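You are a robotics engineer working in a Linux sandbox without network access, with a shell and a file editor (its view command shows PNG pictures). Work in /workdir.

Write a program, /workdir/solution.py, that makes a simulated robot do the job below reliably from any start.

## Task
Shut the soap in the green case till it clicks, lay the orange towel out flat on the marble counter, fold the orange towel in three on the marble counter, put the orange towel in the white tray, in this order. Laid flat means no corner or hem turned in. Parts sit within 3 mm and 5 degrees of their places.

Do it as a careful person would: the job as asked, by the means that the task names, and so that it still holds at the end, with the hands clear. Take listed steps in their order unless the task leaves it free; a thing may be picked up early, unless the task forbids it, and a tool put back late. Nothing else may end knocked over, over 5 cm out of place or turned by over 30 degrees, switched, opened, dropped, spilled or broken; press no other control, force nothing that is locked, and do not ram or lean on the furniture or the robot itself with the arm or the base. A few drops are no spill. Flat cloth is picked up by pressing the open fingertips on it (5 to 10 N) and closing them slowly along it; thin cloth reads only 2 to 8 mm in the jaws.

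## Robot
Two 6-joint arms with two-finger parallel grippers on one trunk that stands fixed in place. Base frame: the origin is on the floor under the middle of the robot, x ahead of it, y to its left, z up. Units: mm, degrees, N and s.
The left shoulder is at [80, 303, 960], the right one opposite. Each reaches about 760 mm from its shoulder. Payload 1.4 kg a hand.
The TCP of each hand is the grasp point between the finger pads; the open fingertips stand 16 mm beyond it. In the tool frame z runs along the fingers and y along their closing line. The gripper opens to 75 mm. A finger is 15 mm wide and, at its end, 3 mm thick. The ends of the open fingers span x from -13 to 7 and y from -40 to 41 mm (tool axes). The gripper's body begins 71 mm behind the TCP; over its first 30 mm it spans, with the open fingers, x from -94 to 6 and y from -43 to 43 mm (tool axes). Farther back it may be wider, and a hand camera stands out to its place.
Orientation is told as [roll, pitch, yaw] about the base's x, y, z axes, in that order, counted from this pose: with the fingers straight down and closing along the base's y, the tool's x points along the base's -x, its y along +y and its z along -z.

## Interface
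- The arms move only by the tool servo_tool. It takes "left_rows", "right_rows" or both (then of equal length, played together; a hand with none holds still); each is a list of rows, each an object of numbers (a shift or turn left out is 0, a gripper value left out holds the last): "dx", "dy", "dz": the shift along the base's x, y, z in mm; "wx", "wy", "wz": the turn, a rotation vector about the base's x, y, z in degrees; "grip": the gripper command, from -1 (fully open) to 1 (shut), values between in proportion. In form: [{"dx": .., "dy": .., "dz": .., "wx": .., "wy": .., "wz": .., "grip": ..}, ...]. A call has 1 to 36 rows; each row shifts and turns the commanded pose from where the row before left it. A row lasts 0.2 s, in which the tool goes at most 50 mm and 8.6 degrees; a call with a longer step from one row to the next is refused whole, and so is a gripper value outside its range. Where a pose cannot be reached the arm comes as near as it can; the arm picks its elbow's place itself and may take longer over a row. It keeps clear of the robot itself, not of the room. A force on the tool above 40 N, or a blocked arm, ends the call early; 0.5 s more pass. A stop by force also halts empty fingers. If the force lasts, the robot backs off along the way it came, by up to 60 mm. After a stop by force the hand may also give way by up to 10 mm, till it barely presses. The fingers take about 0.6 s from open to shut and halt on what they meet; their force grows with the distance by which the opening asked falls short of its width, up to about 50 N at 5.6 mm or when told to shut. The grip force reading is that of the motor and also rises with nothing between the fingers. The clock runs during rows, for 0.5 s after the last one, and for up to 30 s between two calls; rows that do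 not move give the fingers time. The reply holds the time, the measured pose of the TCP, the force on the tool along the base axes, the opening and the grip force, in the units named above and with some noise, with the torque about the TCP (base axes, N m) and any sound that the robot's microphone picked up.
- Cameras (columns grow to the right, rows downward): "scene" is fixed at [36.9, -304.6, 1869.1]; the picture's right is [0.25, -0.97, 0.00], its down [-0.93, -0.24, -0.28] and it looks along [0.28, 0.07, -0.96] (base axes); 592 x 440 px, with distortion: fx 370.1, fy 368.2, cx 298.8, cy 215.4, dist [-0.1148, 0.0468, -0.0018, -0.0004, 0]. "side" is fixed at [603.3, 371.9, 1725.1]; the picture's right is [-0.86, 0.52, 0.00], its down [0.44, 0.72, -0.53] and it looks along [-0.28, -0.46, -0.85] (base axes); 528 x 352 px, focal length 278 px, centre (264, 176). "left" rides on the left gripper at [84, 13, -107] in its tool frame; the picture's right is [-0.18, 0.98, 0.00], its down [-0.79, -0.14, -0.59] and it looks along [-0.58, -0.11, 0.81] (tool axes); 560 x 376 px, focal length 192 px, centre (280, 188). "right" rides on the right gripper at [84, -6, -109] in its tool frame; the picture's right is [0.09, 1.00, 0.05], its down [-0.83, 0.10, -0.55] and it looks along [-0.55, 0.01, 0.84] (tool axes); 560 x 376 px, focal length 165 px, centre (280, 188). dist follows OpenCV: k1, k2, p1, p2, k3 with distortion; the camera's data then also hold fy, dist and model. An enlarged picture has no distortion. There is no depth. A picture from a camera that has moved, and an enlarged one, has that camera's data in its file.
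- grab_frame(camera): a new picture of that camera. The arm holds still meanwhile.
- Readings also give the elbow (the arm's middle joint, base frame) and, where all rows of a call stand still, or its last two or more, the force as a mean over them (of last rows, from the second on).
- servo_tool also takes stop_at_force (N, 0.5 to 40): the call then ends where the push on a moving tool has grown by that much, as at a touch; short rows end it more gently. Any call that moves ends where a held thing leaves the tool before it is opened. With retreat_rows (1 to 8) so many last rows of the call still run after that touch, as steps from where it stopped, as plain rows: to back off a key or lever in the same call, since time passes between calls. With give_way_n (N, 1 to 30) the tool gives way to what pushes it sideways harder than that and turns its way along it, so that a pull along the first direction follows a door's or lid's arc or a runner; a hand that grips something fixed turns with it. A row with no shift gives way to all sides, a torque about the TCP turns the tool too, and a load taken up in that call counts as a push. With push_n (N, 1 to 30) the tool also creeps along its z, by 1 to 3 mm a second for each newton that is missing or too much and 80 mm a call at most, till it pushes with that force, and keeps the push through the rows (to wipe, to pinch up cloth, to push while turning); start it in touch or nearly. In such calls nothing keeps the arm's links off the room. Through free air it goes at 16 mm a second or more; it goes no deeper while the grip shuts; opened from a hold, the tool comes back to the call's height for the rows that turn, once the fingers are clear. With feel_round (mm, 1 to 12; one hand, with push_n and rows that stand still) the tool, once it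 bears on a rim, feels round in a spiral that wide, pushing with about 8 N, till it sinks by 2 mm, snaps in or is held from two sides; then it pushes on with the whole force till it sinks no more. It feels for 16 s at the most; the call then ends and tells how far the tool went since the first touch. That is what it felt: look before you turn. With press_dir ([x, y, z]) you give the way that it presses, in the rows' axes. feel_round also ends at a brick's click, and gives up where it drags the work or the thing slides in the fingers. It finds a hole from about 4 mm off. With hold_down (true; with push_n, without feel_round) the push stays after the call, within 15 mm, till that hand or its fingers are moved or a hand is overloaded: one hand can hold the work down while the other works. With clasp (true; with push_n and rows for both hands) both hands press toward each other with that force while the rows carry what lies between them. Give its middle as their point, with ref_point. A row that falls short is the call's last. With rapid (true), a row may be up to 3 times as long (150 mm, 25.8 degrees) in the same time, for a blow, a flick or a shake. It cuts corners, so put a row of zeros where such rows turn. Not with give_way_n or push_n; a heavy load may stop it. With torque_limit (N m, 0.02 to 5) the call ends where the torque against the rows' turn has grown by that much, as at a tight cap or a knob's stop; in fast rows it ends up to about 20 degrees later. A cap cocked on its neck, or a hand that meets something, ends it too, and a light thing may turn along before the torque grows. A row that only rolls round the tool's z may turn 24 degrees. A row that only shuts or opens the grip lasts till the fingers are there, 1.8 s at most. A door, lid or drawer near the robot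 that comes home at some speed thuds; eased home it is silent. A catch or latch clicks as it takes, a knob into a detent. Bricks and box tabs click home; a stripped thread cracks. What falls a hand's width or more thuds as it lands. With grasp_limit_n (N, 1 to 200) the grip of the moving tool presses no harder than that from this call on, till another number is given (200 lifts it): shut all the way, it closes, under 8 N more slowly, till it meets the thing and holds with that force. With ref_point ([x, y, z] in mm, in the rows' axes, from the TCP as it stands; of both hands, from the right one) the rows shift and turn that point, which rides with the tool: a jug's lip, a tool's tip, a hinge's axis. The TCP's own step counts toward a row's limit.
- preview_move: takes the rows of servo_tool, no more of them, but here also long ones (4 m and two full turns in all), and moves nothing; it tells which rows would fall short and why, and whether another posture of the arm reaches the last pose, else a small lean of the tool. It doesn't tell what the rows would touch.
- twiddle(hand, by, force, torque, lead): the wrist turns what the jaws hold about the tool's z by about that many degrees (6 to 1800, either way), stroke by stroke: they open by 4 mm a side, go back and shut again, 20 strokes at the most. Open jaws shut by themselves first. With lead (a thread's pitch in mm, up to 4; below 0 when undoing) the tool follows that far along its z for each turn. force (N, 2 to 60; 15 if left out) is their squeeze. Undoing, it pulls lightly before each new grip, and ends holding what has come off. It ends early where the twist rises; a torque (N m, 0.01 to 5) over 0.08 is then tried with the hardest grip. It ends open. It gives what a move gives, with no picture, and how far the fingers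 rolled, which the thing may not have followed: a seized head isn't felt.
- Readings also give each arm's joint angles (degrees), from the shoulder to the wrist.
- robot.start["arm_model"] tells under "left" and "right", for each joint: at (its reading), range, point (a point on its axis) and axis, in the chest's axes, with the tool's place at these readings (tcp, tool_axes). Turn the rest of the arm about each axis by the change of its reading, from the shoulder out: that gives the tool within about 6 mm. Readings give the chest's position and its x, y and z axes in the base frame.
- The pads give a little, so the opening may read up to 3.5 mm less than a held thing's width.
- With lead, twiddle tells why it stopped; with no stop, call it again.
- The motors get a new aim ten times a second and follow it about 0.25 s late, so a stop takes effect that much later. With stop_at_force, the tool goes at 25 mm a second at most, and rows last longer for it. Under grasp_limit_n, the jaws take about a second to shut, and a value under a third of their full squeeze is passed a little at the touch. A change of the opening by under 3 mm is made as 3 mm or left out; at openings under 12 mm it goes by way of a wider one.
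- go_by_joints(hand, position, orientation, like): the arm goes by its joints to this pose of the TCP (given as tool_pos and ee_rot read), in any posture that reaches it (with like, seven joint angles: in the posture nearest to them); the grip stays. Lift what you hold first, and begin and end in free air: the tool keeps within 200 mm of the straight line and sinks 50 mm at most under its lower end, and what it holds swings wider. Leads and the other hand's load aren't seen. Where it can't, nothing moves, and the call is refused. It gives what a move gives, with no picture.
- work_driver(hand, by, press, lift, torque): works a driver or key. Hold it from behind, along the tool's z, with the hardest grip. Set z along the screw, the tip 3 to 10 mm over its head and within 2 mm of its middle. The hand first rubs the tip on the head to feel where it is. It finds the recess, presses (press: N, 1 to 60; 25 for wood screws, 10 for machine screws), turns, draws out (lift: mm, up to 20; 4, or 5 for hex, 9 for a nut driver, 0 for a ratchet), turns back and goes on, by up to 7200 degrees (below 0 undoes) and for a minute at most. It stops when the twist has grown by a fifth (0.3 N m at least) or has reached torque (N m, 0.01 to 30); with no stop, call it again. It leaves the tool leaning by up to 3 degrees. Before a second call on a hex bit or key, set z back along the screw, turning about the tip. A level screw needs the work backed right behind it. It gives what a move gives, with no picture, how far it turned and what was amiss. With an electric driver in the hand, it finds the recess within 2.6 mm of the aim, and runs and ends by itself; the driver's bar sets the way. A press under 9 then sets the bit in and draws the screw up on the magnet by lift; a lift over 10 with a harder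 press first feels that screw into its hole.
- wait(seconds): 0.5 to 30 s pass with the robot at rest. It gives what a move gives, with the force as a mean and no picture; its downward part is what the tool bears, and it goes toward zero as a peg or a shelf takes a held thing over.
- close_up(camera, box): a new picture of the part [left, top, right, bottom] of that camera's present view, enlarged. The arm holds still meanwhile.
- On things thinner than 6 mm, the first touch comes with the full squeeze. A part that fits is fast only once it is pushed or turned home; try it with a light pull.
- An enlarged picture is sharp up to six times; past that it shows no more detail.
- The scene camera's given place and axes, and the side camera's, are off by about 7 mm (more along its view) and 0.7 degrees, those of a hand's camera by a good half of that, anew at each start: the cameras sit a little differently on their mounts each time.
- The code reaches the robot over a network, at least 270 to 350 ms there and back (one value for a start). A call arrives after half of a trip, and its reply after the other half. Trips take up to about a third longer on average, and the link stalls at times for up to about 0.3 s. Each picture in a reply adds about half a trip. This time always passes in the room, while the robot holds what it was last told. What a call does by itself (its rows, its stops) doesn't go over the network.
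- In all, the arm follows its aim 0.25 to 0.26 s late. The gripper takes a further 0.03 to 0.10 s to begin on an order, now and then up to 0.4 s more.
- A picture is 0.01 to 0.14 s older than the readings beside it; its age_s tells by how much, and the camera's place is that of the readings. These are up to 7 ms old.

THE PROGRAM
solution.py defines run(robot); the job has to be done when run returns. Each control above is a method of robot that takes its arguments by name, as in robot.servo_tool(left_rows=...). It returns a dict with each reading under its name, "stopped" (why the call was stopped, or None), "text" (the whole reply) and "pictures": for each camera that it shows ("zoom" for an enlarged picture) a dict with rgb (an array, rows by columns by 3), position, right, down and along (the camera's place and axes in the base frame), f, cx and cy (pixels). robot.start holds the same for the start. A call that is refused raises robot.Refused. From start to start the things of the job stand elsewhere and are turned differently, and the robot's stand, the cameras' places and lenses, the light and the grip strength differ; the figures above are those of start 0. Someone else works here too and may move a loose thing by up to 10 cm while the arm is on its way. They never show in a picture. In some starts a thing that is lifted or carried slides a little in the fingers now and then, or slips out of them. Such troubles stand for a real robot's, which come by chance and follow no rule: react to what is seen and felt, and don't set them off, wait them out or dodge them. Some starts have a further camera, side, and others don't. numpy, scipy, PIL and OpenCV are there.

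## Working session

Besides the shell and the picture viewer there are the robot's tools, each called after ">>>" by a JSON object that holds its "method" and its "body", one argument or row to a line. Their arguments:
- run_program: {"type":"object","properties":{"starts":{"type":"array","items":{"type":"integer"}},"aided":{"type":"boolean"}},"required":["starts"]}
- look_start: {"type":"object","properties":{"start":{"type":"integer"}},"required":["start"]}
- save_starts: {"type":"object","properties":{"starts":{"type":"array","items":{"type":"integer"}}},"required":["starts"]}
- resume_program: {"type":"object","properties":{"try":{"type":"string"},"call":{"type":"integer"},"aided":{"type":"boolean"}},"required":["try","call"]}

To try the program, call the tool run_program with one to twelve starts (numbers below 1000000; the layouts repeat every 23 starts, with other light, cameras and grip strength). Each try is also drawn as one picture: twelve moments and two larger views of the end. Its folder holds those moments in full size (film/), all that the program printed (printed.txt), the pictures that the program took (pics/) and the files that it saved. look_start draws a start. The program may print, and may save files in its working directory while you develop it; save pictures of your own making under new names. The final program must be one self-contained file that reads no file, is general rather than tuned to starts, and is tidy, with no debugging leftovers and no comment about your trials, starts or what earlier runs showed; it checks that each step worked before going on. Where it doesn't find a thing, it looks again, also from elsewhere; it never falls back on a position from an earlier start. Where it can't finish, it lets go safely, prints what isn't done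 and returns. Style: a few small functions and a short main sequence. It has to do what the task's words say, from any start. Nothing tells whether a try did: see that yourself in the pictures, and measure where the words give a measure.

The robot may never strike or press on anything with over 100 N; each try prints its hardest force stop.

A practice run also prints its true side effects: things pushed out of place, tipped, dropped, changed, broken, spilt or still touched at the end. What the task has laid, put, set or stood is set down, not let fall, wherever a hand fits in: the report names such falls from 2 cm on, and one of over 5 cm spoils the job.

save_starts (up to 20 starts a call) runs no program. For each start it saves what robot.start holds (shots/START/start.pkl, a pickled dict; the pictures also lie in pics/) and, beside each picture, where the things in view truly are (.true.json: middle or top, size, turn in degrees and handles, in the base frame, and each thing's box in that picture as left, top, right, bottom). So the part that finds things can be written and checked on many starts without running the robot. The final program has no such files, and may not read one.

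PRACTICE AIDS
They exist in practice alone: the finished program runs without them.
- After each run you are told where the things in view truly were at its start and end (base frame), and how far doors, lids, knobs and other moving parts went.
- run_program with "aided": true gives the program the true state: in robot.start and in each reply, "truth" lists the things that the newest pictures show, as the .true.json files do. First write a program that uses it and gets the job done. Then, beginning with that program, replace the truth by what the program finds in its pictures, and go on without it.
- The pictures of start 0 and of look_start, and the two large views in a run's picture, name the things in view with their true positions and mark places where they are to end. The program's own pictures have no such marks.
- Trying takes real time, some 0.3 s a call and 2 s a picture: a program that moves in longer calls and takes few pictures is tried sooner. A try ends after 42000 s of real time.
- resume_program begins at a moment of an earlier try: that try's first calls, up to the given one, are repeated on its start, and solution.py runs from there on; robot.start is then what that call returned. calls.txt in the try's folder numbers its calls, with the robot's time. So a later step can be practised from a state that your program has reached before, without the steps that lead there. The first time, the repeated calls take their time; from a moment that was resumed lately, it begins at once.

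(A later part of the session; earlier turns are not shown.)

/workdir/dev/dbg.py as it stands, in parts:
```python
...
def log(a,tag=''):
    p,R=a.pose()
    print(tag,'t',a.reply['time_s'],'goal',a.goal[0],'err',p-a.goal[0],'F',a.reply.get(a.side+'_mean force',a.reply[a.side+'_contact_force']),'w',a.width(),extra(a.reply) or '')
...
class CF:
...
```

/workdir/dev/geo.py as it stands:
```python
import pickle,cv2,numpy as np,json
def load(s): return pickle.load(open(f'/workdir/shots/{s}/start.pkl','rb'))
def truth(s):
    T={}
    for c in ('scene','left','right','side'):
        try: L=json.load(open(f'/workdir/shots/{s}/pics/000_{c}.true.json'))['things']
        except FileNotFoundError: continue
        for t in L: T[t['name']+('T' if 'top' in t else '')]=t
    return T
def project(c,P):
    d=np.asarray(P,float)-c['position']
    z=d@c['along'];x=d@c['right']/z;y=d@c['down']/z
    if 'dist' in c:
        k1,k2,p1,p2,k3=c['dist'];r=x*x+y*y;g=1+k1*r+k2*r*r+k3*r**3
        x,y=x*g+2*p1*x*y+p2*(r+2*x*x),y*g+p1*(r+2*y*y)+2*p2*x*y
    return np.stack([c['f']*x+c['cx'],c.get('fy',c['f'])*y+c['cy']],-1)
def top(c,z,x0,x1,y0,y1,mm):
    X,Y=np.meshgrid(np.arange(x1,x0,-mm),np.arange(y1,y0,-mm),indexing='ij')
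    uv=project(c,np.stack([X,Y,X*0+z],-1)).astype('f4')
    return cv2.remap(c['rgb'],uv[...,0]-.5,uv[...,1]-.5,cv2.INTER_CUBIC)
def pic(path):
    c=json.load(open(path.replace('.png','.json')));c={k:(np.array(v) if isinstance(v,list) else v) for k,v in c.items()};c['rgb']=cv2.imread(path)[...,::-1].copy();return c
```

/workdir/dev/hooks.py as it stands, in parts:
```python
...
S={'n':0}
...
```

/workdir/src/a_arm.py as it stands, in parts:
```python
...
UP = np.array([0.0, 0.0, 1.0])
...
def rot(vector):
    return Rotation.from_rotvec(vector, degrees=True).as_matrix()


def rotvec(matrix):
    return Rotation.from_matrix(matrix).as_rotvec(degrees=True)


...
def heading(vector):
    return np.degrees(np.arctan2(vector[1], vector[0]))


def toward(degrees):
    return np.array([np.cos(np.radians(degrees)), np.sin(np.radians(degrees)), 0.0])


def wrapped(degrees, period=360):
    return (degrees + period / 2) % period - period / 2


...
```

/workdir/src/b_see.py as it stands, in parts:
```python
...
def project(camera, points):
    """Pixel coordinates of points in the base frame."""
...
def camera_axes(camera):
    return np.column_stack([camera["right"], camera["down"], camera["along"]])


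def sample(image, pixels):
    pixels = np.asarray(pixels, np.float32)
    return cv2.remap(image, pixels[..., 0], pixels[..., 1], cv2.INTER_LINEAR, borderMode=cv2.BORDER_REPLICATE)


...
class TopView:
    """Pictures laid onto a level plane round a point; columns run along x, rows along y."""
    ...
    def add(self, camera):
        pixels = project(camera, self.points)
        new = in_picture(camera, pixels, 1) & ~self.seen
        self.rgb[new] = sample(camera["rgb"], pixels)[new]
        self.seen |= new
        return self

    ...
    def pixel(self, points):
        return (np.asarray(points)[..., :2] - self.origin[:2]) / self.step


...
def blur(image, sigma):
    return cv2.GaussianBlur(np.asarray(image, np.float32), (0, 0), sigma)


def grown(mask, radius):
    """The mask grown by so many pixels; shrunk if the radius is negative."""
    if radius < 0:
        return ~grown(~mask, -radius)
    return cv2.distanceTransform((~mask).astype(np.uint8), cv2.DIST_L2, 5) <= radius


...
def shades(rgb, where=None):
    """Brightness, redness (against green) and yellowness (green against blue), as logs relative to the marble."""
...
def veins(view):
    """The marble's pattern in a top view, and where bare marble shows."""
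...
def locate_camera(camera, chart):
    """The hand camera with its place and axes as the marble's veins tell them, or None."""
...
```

View /workdir/v/a.png

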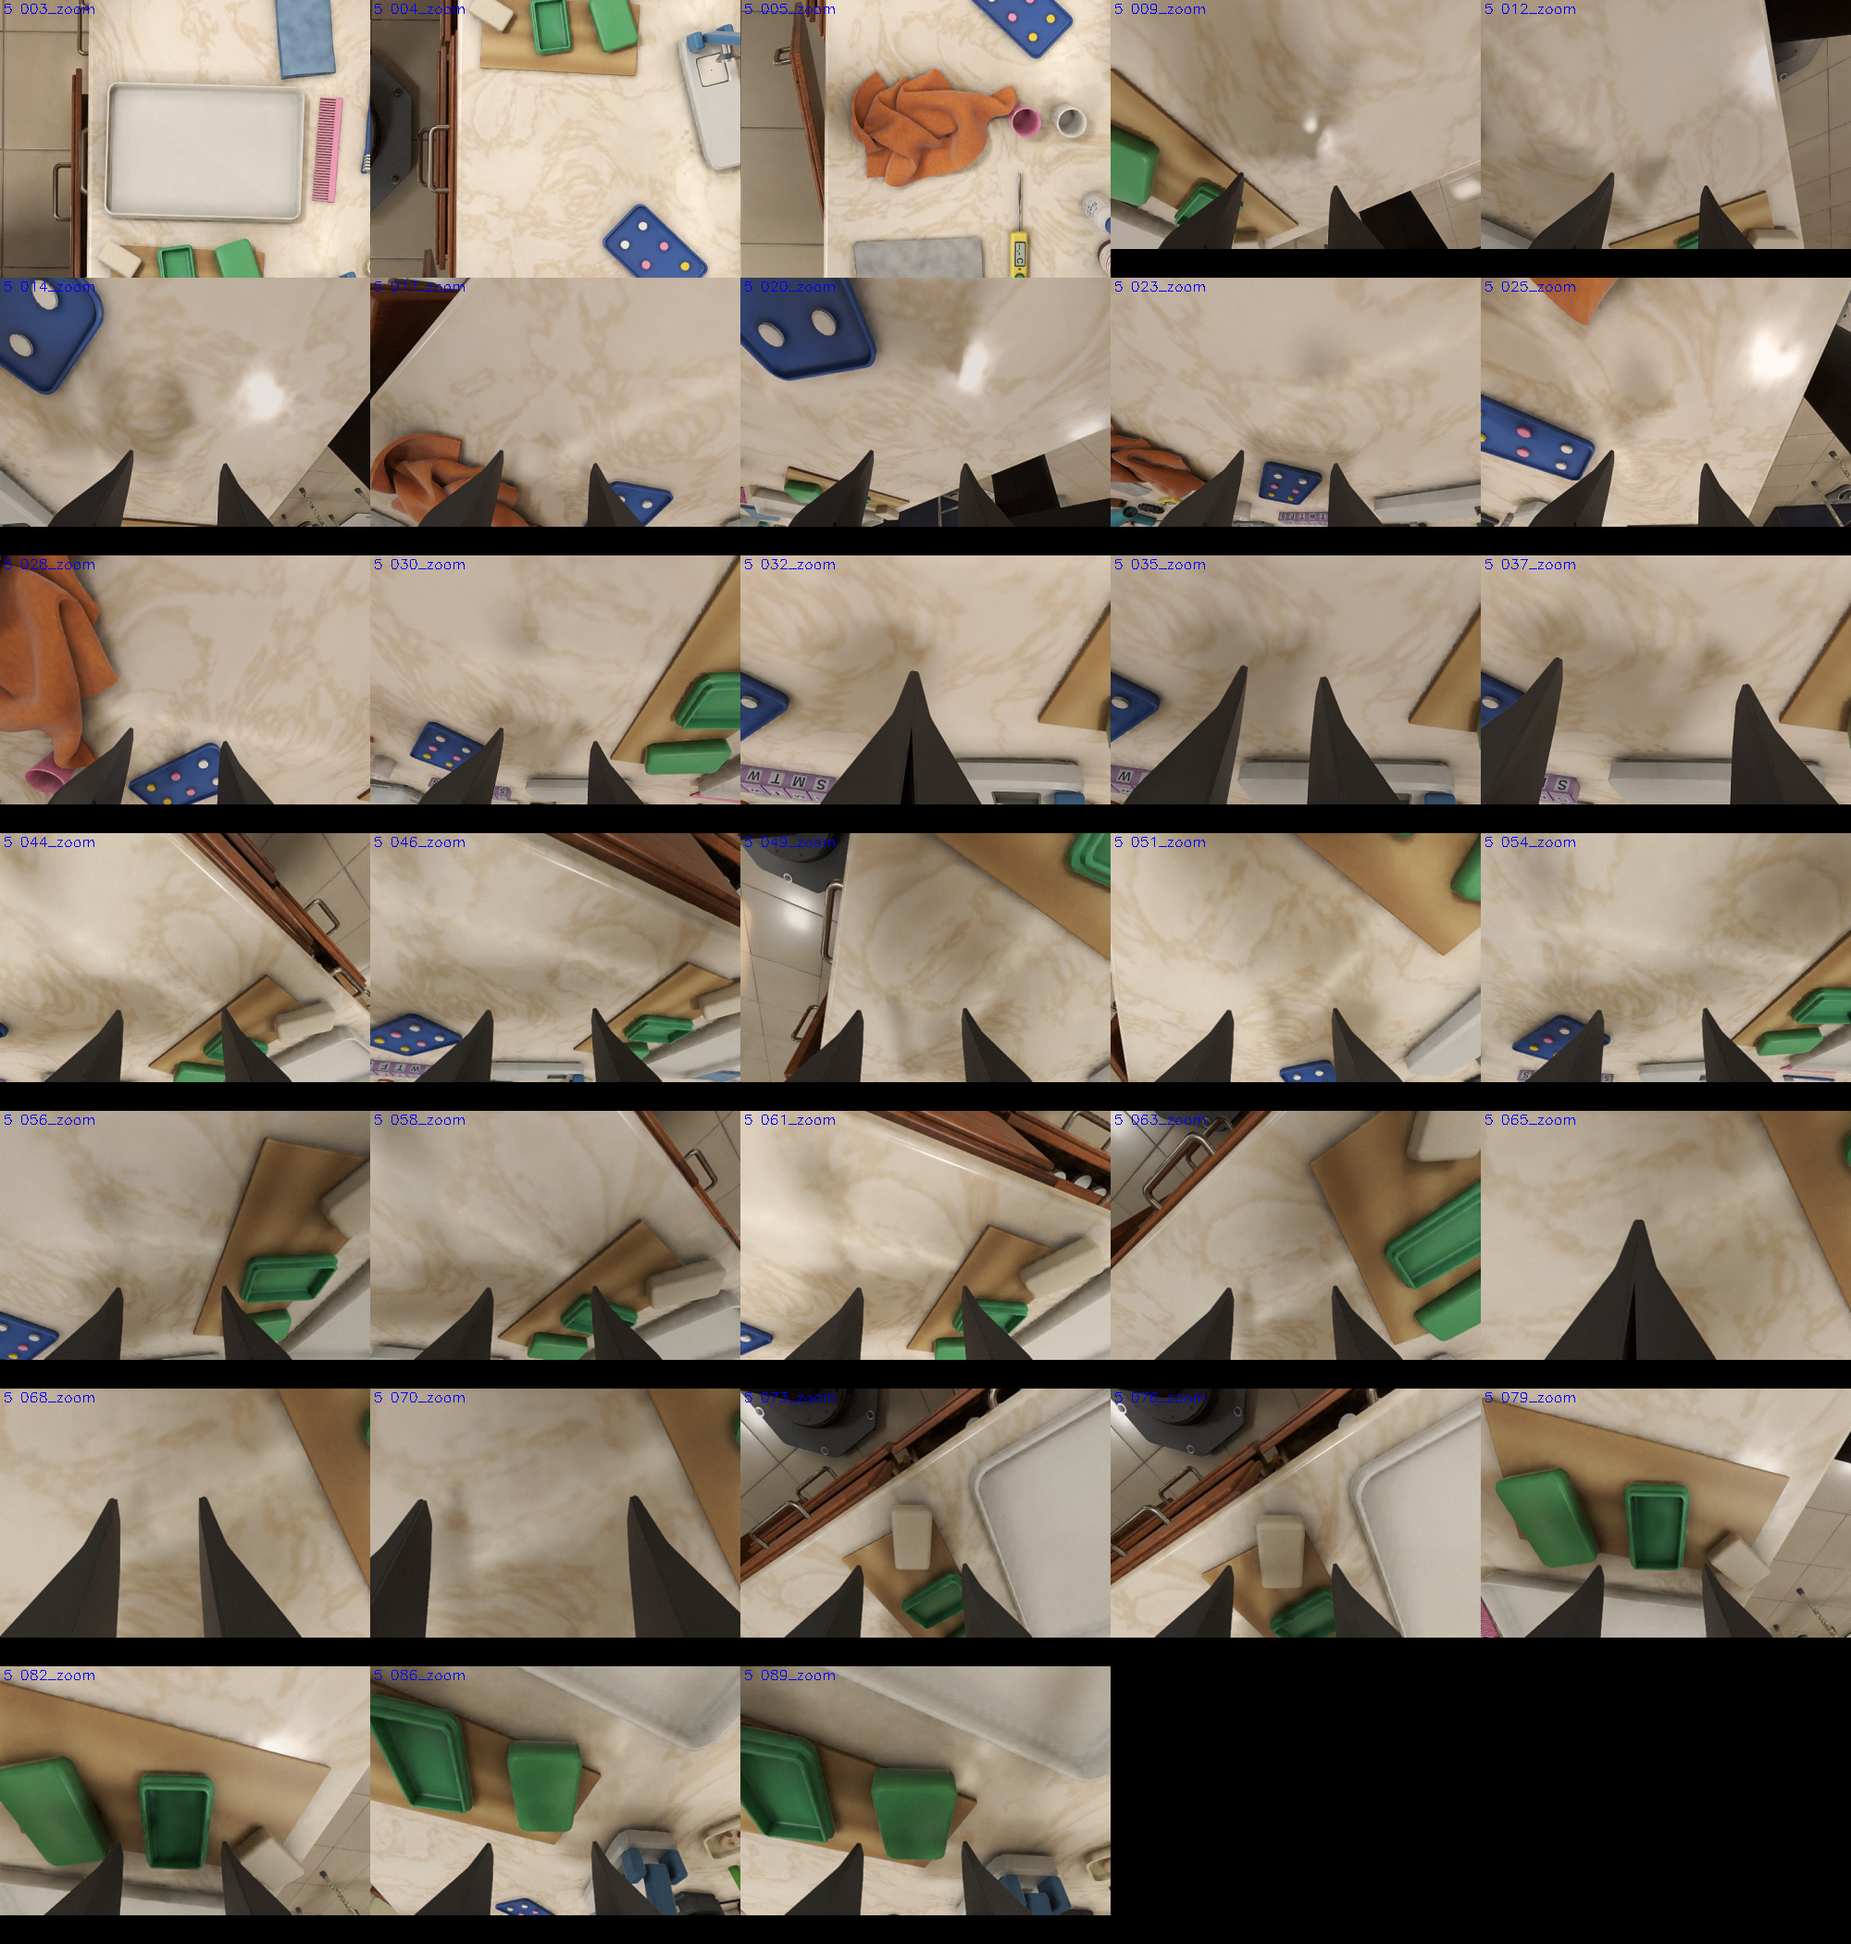

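```bash
cd /workdir && cat > dev/t15.py <<'E'
import sys,glob,pickle; sys.path[:0]=['/workdir/dev','/workdir/src']
from e_fold import *
import dbg
ims=[]
for s in (5,9,11,20):
    D=pickle.load(open(f'runs/013_start{s}/data.pkl','rb'));v=D['map'];T=D['T']
    x,y=v.pixel(T['green soap case']['centre']).astype(int)
    rgb=v.rgb[y-90:y+90,max(0,x-160):max(0,x-160)+310];b,r,yy=shades(rgb)
    g=lambda a:np.dstack([a]*3).clip(0,255)
    ims.append(np.hstack([rgb,g(180+b*250),g(128+r*400),g(128+yy*400)]))
cv2.imwrite('v/a.png',np.vstack(ims)[...,::-1])
a=[cv2.imread(f'runs/013_start5/pics/{n}_zoom.png') for n in('082','089','063')]
cv2.imwrite('v/b.png',cv2.resize(np.hstack([a[0][140:320,190:340],a[1][70:300,0:340][15:195],a[2][90:270,380:560]]),None,fx=2,fy=2,interpolation=cv2.INTER_CUBIC))
E
python dev/t15.py
```

```text
[ WARN:0@0.591] global loadsave.cpp:1063 imwrite_ Unsupported depth image for selected encoder is fallbacked to CV_8U.
```

View /workdir/v/a.png

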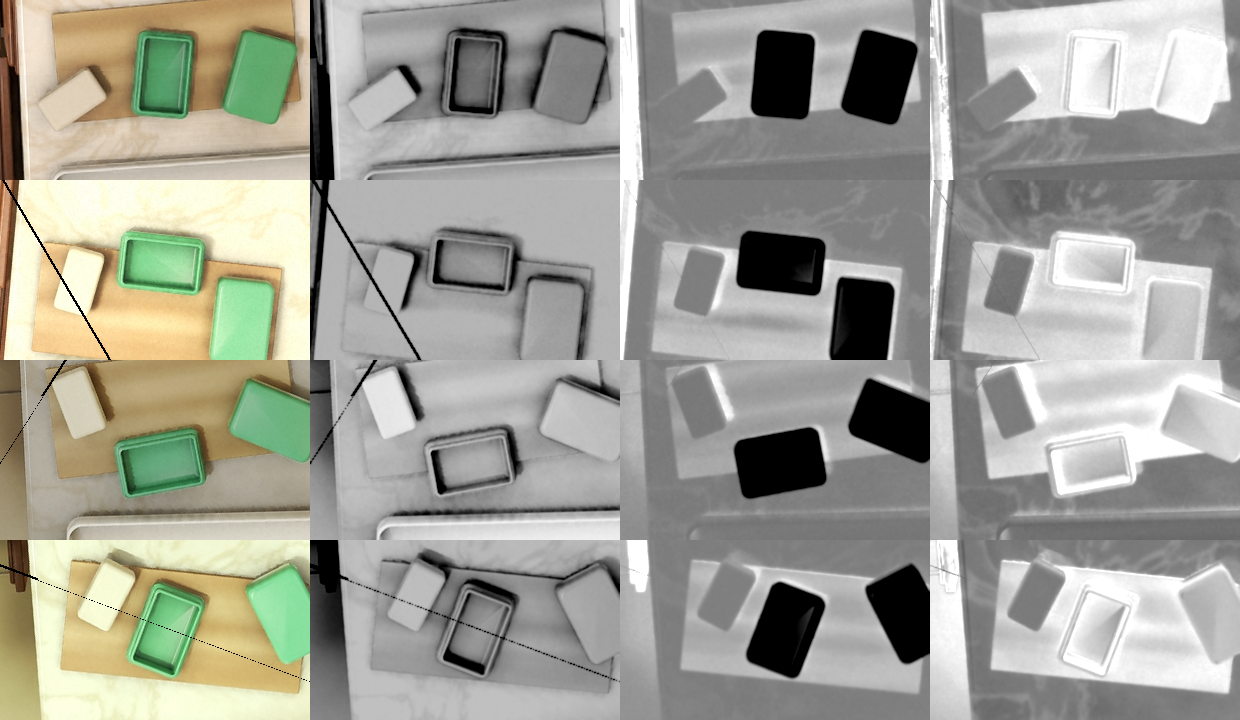

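View /workdir/v/b.png

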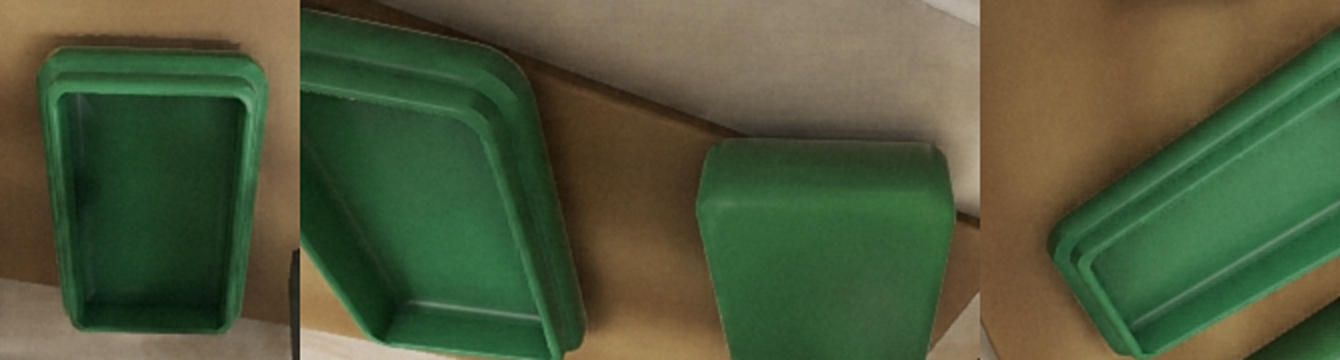

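```bash
cd /workdir && cat >> src/b_see.py <<'E'


def find_oblong(view, fill, size, yaws):
    """Score, middle and heading of the oblong of this size that has the sharpest rim and the most fill."""
    bright, red, yellow = shades(view.rgb, view.seen)
    reach, (long, short), options = int(0.6 * max(fill.shape)), (np.array(size[:2]) / 2 / view.step).astype(int), []
    grid = view.step * np.moveaxis(np.mgrid[-reach:reach, -reach:reach, :1][..., 0], 0, -1)
    for yaw in yaws:
        places = view.points.mean((0, 1)) + grid @ rot(-UP * yaw)
        pixels, rims = view.pixel(places), []
        tones = sample(np.dstack([bright, red + yellow]), pixels)
        for axis, half, length in ((0, long, short), (1, short, long)):
            steps = ndimage.uniform_filter1d(np.gradient(tones, axis=axis).clip(-0.03, 0.03), int(1.6 * length), 1 - axis)
            rims += [np.roll(blur(np.abs(steps).sum(-1), 1), shift, axis) for shift in (half, -half)]
        inside = cv2.blur(sample(np.float32(fill), pixels), (int(1.75 * short), int(1.85 * long)))
        scores = np.mean(np.sqrt(rims), 0)**2 * inside
        options.append((scores.max(), places.reshape(-1, 3)[scores.argmax()], yaw))
    return max(options, key=lambda option: option[0])
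E
cat > src/f_soap.py <<'E'
from e_fold import *


# ---------------------------------------------------------------- the soap and its case

Shape = namedtuple("Shape", "size radius profile")           # the profile lists heights and insets of the wall
Part = namedtuple("Part", "shape foot axes")                 # its x axis runs along its length
SOAP = Shape((62, 36, 22), 5, ((0, 2), (2, 0), (20, 0), (22, 2)))
CASE = Shape((84, 56, 18), 7, ((0, 1.5), (1.5, 0), (12, 0), (18, 3)))
LID = Shape((84, 56, 20), 7, ((0, 0), (18, 0), (20, 2)))


def surface(shape):
    """Points on the rounded corners of a shape, counted from the middle of its foot."""
    ways = np.array([toward(quarter + angle) for quarter in range(0, 360, 90) for angle in (1, 30, 60, 89)])
    centres = np.sign(ways) * (np.array(shape.size) / 2 - shape.radius)
    return np.concatenate([centres + (shape.radius - inset) * ways + height * UP for height, inset in shape.profile])


def contour(camera, part):
    """Points of the part, in its own axes, along its outline in a picture; and the outward normals there."""
    points = surface(part.shape)
    pixels = project(camera, part.foot + points @ part.axes.T)
    hull = cv2.convexHull(np.float32(pixels), returnPoints=False)[:, 0]
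    hull = np.r_[hull, hull[0]]
    sides = np.diff(pixels[hull], axis=0)
    run = np.r_[0, np.cumsum(np.linalg.norm(sides, axis=1))]
    marks = (np.arange(150) + 0.5) / 150 * run[-1]
    normals = (sides[:, ::-1] * [1, -1] / np.diff(run)[:, None])[np.searchsorted(run, marks) - 1]
    return np.column_stack([np.interp(marks, run, values) for values in points[hull].T]), normals


def refine(camera, part, doubt=10.0):
    """The green part moved till its outline fits the picture, and the share of that outline that is seen."""
    rgb = blur(camera["rgb"], 0.7) + 6
    green, guess = np.clip(np.log(rgb[..., 1] / rgb[..., 0]), -0.1, 0.4), part
    scale = camera["f"] / ((part.foot - camera["position"]) @ camera["along"])

    def moved(change):
        return guess._replace(foot=guess.foot + change[:3], axes=rot(change[3:]) @ guess.axes)

    def across(trial):
        return np.sum(project(camera, trial.foot + points @ trial.axes.T) * normals, 1) / scale

    change, spread = np.zeros(6), np.array([30, 30, doubt, 3, 3, 15])
    for search in (16, 10, 5, 3, 2):
        (points, normals), offsets = contour(camera, part), np.linspace(-search, search, 81)
        pixels = project(camera, part.foot + points @ part.axes.T)
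        profiles = sample(green, pixels[:, None] + scale * offsets[:, None] * normals[:, None])
        falls = (profiles[:, :-1] > 0.15) & (profiles[:, 1:] <= 0.15)
        nearest = np.argmin(np.where(falls, np.abs(offsets[1:]), np.inf), 1)
        edges, seen = across(part) + offsets[nearest] + search / 80, falls.any(1)
        change = optimize.least_squares(lambda c: np.r_[(across(moved(c)) - edges)[seen], c / spread], change,
                                        loss="cauchy", f_scale=search / 7).x
        part = moved(change)
    part_miss = across(part) - edges
    DBG("fit", camera, part, points, normals, part_miss, seen, scale)
    return part, np.mean(seen & (np.abs(part_miss) < 1))


def find_parts(view):
    """The soap, the case and the lid in a top view; None for those that do not show."""
    bright, red, yellow = shades(view.rgb, view.seen)
    relief = blur(np.abs(blur(bright, 1) - blur(bright, 3)), 1)
    green, greens = view.seen & (red < -0.25) & (yellow > 0.03), []
    for _ in range(2):
        score, middle, yaw = find_oblong(view, green, CASE.size, np.arange(0, 180, 5))
        local = np.abs((view.points - middle) @ rot(UP * yaw))
        inside = (local[..., 0] < 37) & (local[..., 1] < 23)
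        DBG("say", "  green", "%.3f %.2f %.3f" % (score, green[inside].mean(), relief[inside].mean()))
        if score > 0.01:
            greens.append((relief[inside].mean(), middle, yaw))
        green &= ~grown(inside, 7)
    cream = view.seen & (bright > -0.3) & (np.abs(red + yellow - 0.1) < 0.25) & (red > -0.1)
    score, middle, yaw = find_oblong(view, cream / (1 + (relief / 0.03)**2), SOAP.size, np.arange(0, 180, 3))
    DBG("say", "  soap", "%.3f" % score)
    return (score, middle, yaw), greens
E
cat >> dev/hooks.py <<'E'
_DBG=DBG
def DBG(what,*a):
    if what=='fit':
        import cv2
        from b_see import project
        cam,part,pts,nrm,miss,seen,scale=a;px=project(cam,part.foot+pts@part.axes.T);im=cam['rgb'].copy()
        for p,s,m in zip(px,seen,miss): cv2.circle(im,tuple((p*16).astype(int)),8,(255,255,0) if s and abs(m)<1 else (255,0,0),-1,cv2.LINE_AA,4)
        S['fit']=im;S['miss']=miss[seen];S['box']=np.r_[px.min(0),px.max(0)].astype(int)
        return
    return _DBG(what,*a)
E
cat > dev/t15.py <<'E'
import sys,glob,pickle,time; sys.path[:0]=['/workdir/dev','/workdir/src']
from f_soap import *
import dbg,hooks
ims=[]
def tilt(p): return np.degrees(np.arccos(p.axes[2,2]))
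for s in (5,9,11,20):
    D=pickle.load(open(f'runs/013_start{s}/data.pkl','rb'));T=D['T'];F=dbg.CF(T)
    from geo import pic
    v=TopView(F(20,20,26),(230,190),1.)
    for f in sorted(glob.glob(f'runs/013_start{s}/pics/00[3-8]_zoom.png')):
        c=pic(f)
        if c['position'][2]>1500: v.add(c)
    t=time.time();so,gr=find_parts(v);print(s,time.time()-t)
    print(' soap',so[1]-T['small soap cake']['centre'],wrapped(so[2]-90-T['small soap cake']['yaw'],180))
    for g,n in zip(sorted(gr,key=lambda g:-g[0]),('green soap case','soap case lid')): print(' ',n,g[1]-T[n]['centre'],wrapped(g[2]-90-T[n]['yaw'],180))
    for side,tag,pose,cam,TT in D['shots']:
        if tag in('green soap case','soap case lid'):
            sh=CASE if tag[0]=='g' else LID;t=T[tag];p=Part(sh,np.array(t['centre'])-UP*sh.size[2]/2,rot(UP*(t['yaw']+90)))
            q,share=refine(cam,p);print('   ',tag,q.foot-p.foot,rotvec(q.axes@p.axes.T),t['tilt'],round(share,2),np.median(abs(hooks.S['miss'])).round(2))
            ims.append(cv2.resize(hooks.S['fit'][40:340,130:430],(250,250)))
while len(ims)%6: ims.append(ims[0]*0)
cv2.imwrite('v/a.png',np.vstack([np.hstack(ims[i:i+6]) for i in range(0,len(ims),6)])[...,::-1])
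E
python dev/t15.py
```

```text
  green 0.055 1.00 0.051
  green 0.055 1.00 0.007
  soap 0.033
5 6.886851072311401
 soap [ -1.1 -19.    9. ] -2.0
  green soap case [ -1. -20.  10.] -1.0
  soap case lid [ -1.9 -20.   10. ] -1.0
    green soap case [-0.9 -3.3 -4.1] [-3.4 -0.3 -2.2] 0 1.0 0.08
    green soap case [-1.3 -2.6 -5.3] [-3.3 -0.  -2.3] 0 1.0 0.11
    soap case lid [ 2.8 -6.7 -3.6] [ 2.6 -1.2 -2.1] 0 0.93 0.14
    soap case lid [ 2.6 -7.4 -3.7] [ 1.2 -1.7 -2. ] 0 0.89 0.17
  green 0.049 0.96 0.045
  green 0.009 0.44 0.085
  soap 0.029
9 6.007796287536621
 soap [-0.6 -9.8  9. ] -1.0
  green soap case [  0.3 -11.3  11. ] -2.0
    green soap case [ 2.3  6.3 -1.3] [1.3 5.  0.3] 0 1.0 0.09
    green soap case [ 4.4  5.8 -1.4] [2.  4.1 0.4] 0 1.0 0.08
    soap case lid [-2.2  1.6 -3. ] [4.  3.1 0.1] 0 0.95 0.18
    soap case lid [-0.4  0.1 -4.1] [3.1 2.6 0.3] 0 0.91 0.11
  green 0.056 1.00 0.035
  green 0.050 1.00 0.006
  soap 0.045
11 6.128971338272095
 soap [-2.   6.7 10. ] 0.0
  green soap case [-1.7  1.3 11. ] 0.0
  soap case lid [-1.6  5.2 11. ] 3.0
    green soap case [-1.9 -3.7 -0.5] [-1.6  4.  -1.5] 0 1.0 0.07
    green soap case [ 0.2 -3.4 -0.6] [-1.8  3.6 -1.6] 0 1.0 0.07
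    soap case lid [ 0.7 -1.4  1.6] [-4.   4.7 -1.1] 0 0.98 0.13
    soap case lid [ 2.7 -0.7  1. ] [-3.5  3.9 -1.2] 0 0.93 0.09
  green 0.052 0.97 0.046
  green 0.048 1.00 0.006
  soap 0.038
20 6.797805070877075
 soap [ 2.6 -5.7  9. ] 0.0
  green soap case [  4.5 -11.8  11. ] -1.0
  soap case lid [ 2.5 -6.5 10. ] -3.0
    green soap case [ -4.2 -10.2  -3.3] [-0.2  2.   1.3] 0 1.0 0.08
    green soap case [ -3.3 -10.4  -4.1] [-1.4  1.6  1.4] 0 1.0 0.08
    soap case lid [-5.7 -7.1 -3.4] [ 1.2 -0.4  1.1] 0 0.98 0.12
    soap case lid [-4.8 -7.1 -3.7] [-0.4 -1.4  1.3] 0 0.95 0.08
```

View /workdir/v/a.png

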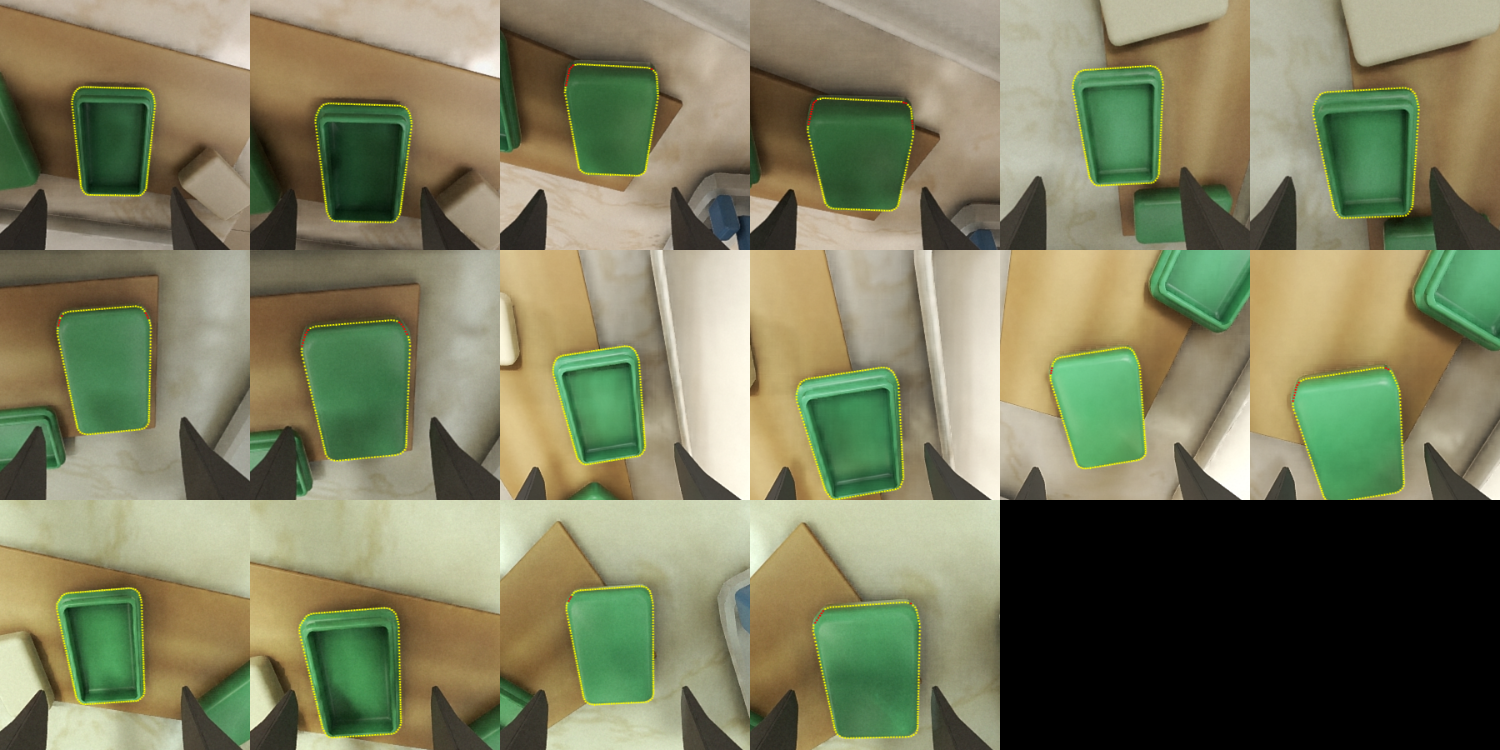

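```bash
cd /workdir && cat > dev/t16.py <<'E'
import sys,glob,pickle,time; sys.path[:0]=['/workdir/dev','/workdir/src']
from f_soap import *
import dbg,hooks
V={'g':[],'s':[]}
for s in (5,9,11,20):
    D=pickle.load(open(f'runs/013_start{s}/data.pkl','rb'));T=D['T'];m=D['map'];m.pattern,_=veins(m)
    for side,tag,pose,cam,TT in D['shots']:
        if tag in('green soap case','soap case lid'):
            sh=CASE if tag[0]=='g' else LID;t=T[tag];p=Part(sh,np.array(t['centre'])-UP*sh.size[2]/2,rot(UP*(t['yaw']+90)))
            q,share=refine(cam,p);c=locate_camera(cam,m)
            if c and c['matches']>25:
                Rm=camera_axes(c)@camera_axes(cam).T;q=q._replace(foot=c['position']+Rm@(q.foot-cam['position']),axes=Rm@q.axes)
                print(s,tag,c['matches'],q.axes[:2,2]*57.3,round(q.foot[2]-m.origin[2],1));cam=c;q=q._replace(axes=rot(UP*heading(q.axes[:,0])))
            V[tag[0]].append((cam,q))
def mk(k,x): return Shape((84,56,18),x[0],((0,x[1]),(x[1]*.3,x[1]*.3),(x[1],0),(x[2],0),(18,x[3]))) if k=='g' else Shape((84,56,20),x[0],((0,x[1]),(x[2],0),(20-(20-x[2])*.3,x[3]*.3),(20,x[3])))
for k,x0 in(('s',[7,.5,17,3]),('g',[7,1.5,12,3])):
    def cost(x):
        e=[]
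        for cam,q in V[k][1::2]: refine(cam,q._replace(shape=mk(k,x)));e.append(np.mean(np.minimum(hooks.S['miss']**2,1)))
        return np.sqrt(np.mean(e))
    r=optimize.minimize(cost,x0,method='Nelder-Mead',options=dict(maxfev=90,initial_simplex=np.r_[[x0],x0+np.eye(4)*1.2]));print(k,r.x,r.fun,cost(x0))
    for cam,q in V[k]: p,_=refine(cam,q._replace(shape=mk(k,r.x)));print(p.foot-q.foot,rotvec(p.axes@q.axes.T),end=';')
E
python dev/t16.py
```

```text
5 soap case lid 77 [-0.7 -3.9] 2.8
5 soap case lid 65 [-1.3 -2.2] 2.5
9 green soap case 89 [ 1.9 -0.7] 3.4
9 green soap case 62 [ 0.9 -1.6] 3.9
9 soap case lid 52 [ 0.2 -3.7] 2.0
9 soap case lid 30 [-0.7 -2.2] 2.3
11 green soap case 31 [ 1.9 -0.2] 5.5
11 soap case lid 53 [4.4 1.1] 7.7
20 green soap case 61 [ 1.1 -1.8] 3.1
20 soap case lid 46 [-0.8 -3.7] 3.9
s [ 8.3  3.2 11.2  2. ] 0.21487689063485227 0.35088435181600724
[-1.3  4.4  3.7] [ 2.8 -0.2  0.1];[-1.3  4.8  3. ] [ 1.9 -1.3 -0. ];[-0.4  3.1  4.5] [1.8 0.1 0. ];[-0.5  3.7  3.9] [ 0.9 -0.6 -0. ];[-3.5 -1.3  4.2] [-0.1  2.2  0.1];[-3.8 -1.2  3.6] [ 0.5 -1.   0.1];[1.5 2.  4. ] [ 1.6 -0.2  0.3];[1.6 2.9 3.3] [-1.2  0.8  0.1];g [ 8.3  4.5 10.1  3.6] 0.14345495008902454 0.20033979941649435
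[ 0.  -1.2  2.3] [0.9 0.1 0.1];[ 0.1 -1.5  2.2] [0.6 0.2 0.1];[-1.2 -0.2  2. ] [0.9 0.8 0. ];[-1.6 -0.2  2. ] [2.  0.2 0.1];[-1.2  0.3  2.1] [0.2 0.9 0. ];[-1.5  0.4  2.1] [-0.  -0.7  0.1];[-0.2  0.9  2.2] [1.1 0.4 0.1];[-0.4  1.2  2. ] [-0.4 -0.4  0.1];
```

```bash
cd /workdir && python - <<'E'
s=open('src/f_soap.py').read()
a=s.index('def refine');b=s.index('def find_parts')
s=s[:a]+'''def refine(camera, part):
    """The part moved till its outline fits the picture, and the share of that outline that shows."""
    logs, guess, change = np.log(blur(camera["rgb"], 0.8) + 6), part, np.zeros(6)
    green = np.clip(logs[..., 1] - logs[..., 0], -0.1, 0.4)
    tones = np.dstack([logs[..., 1], logs[..., 0] - logs[..., 2]] if part.shape is SOAP else [green / 4] * 2)
    scale = camera["f"] / ((part.foot - camera["position"]) @ camera["along"])

    def moved(change):
        return guess._replace(foot=guess.foot + change[:3], axes=rot(change[3:]) @ guess.axes)

    def across(trial):
        return np.sum(project(camera, trial.foot + points @ trial.axes.T) * normals, 1) / scale

    for search in (15, 10, 5, 3, 2):
        (points, normals), offsets = contour(camera, part), np.arange(-search, search, 0.1)
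        pixels = project(camera, part.foot + points @ part.axes.T)
        profiles = sample(tones, pixels[:, None] + scale * offsets[:, None] * normals[:, None])
        steps = np.abs(ndimage.gaussian_filter1d(profiles, 3, axis=1, order=1)).sum(-1) / 0.1
        best = np.argmax(steps / (steps + 0.06) * (1 - 0.3 * np.abs(offsets) / max(search, 8)), 1)
        edges, seen = across(part) + offsets[best], steps.max(1) > 0.025
        change = optimize.least_squares(lambda c: np.r_[(across(moved(c)) - edges)[seen], c / [30, 30, 8, 3, 3, 15] * search / 2],
                                        change, loss="cauchy", f_scale=search / 7).x
        part = moved(change)
    DBG("fit", camera, part, points, normals, across(part) - edges, seen, scale)
    return part, np.mean(seen & (np.abs(across(part) - edges) < 0.8))


'''+s[b:]
s=s.replace("((0, 1.5), (1.5, 0), (12, 0), (18, 3)))","((0, 4), (1.2, 1.2), (4, 0), (11, 0), (18, 3.5)))").replace("56, 18), 7","56, 18), 8").replace("56, 20), 7, ((0, 0), (18, 0), (20, 2))","56, 20), 8, ((0, 2), (3, 0), (16, 0), (18.8, 1.2), (20, 4))")
open('src/f_soap.py','w').write(s)
s=open('dev/t15.py').read()
s=s.replace("if tag in('green soap case','soap case lid')","if tag!='free'").replace("else LID","else SOAP if tag[1]=='m' else LID")
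a=s.index('    from geo');b=s.index("    for side,tag")
s=s[:a]+s[b:]
s=s.replace("            ims.append","            if sh is SOAP: ims.append").replace("6","4")
open('dev/t17.py','w').write(s)
E
python dev/t17.py
```

```text
    small soap cake [-0.3 -4.7 -4.3] [ 0.3  1.8 -1.7] 0 0.97 0.04
    small soap cake [-0.2 -3.7 -4.7] [ 0.2  1.8 -1.7] 0 0.98 0.03
    green soap case [-0.9 -4.  -2.7] [-2.7 -0.2 -2. ] 0 1.0 0.02
    green soap case [-1.2 -3.5 -3.9] [-2.9  0.  -2.2] 0 1.0 0.01
    soap case lid [ 2.  -4.5 -1.4] [ 1.8 -0.6 -2. ] 0 0.91 0.08
    soap case lid [ 1.4 -3.5 -2. ] [-1.8 -1.2 -1.7] 0 0.99 0.18
    small soap cake [-0.8  4.8 -0.5] [14.9  8.2  0.8] 0 0.95 0.1
    small soap cake [ 1.2  4.2 -1.9] [3.6 3.1 1. ] 0 0.99 0.05
    green soap case [ 2.1  6.5 -1. ] [1.9 3.4 0.4] 0 1.0 0.01
    green soap case [ 3.9  5.9 -0.8] [2.5 2.9 0.5] 0 1.0 0.02
    soap case lid [-2.3  3.  -0.4] [4.7 3.  0.2] 0 0.95 0.11
    soap case lid [-0.6  1.8 -1.7] [3.9 2.4 0.3] 0 0.91 0.06
    small soap cake [-2.1 -0.7  1.2] [-1.8  1.  -1. ] 0 1.0 0.04
    small soap cake [-0.8  0.6  0.2] [-1.6  1.3 -1.1] 0 0.96 0.03
    green soap case [-2.2 -3.6  0.2] [-1.2  2.4 -1.5] 0 1.0 0.07
    green soap case [-0.4 -3.2  0.2] [-1.3  2.4 -1.6] 0 1.0 0.09
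    soap case lid [-0.4 -1.7  3.4] [-3.9  4.7 -1. ] 0 0.97 0.03
    soap case lid [ 1.1 -1.2  3. ] [-3.6  3.9 -1.2] 0 0.95 0.05
    small soap cake [ -4.8 -10.5  -3.6] [-0.4  0.2  2. ] 0 0.95 0.03
    small soap cake [ -3.7 -10.7  -4.4] [-0.7  0.7  1.9] 0 0.94 0.04
    green soap case [-4.2 -9.4 -1.6] [-0.2  0.4  1.3] 0 1.0 0.01
    green soap case [-3.4 -9.4 -2.6] [-1.2  0.2  1.5] 0 1.0 0.03
    soap case lid [-5.6 -6.6 -2.2] [ 1.7 -1.   1. ] 0 0.97 0.09
    soap case lid [-4.7 -6.3 -2.4] [ 0.5 -1.5  1.2] 0 0.95 0.07
```

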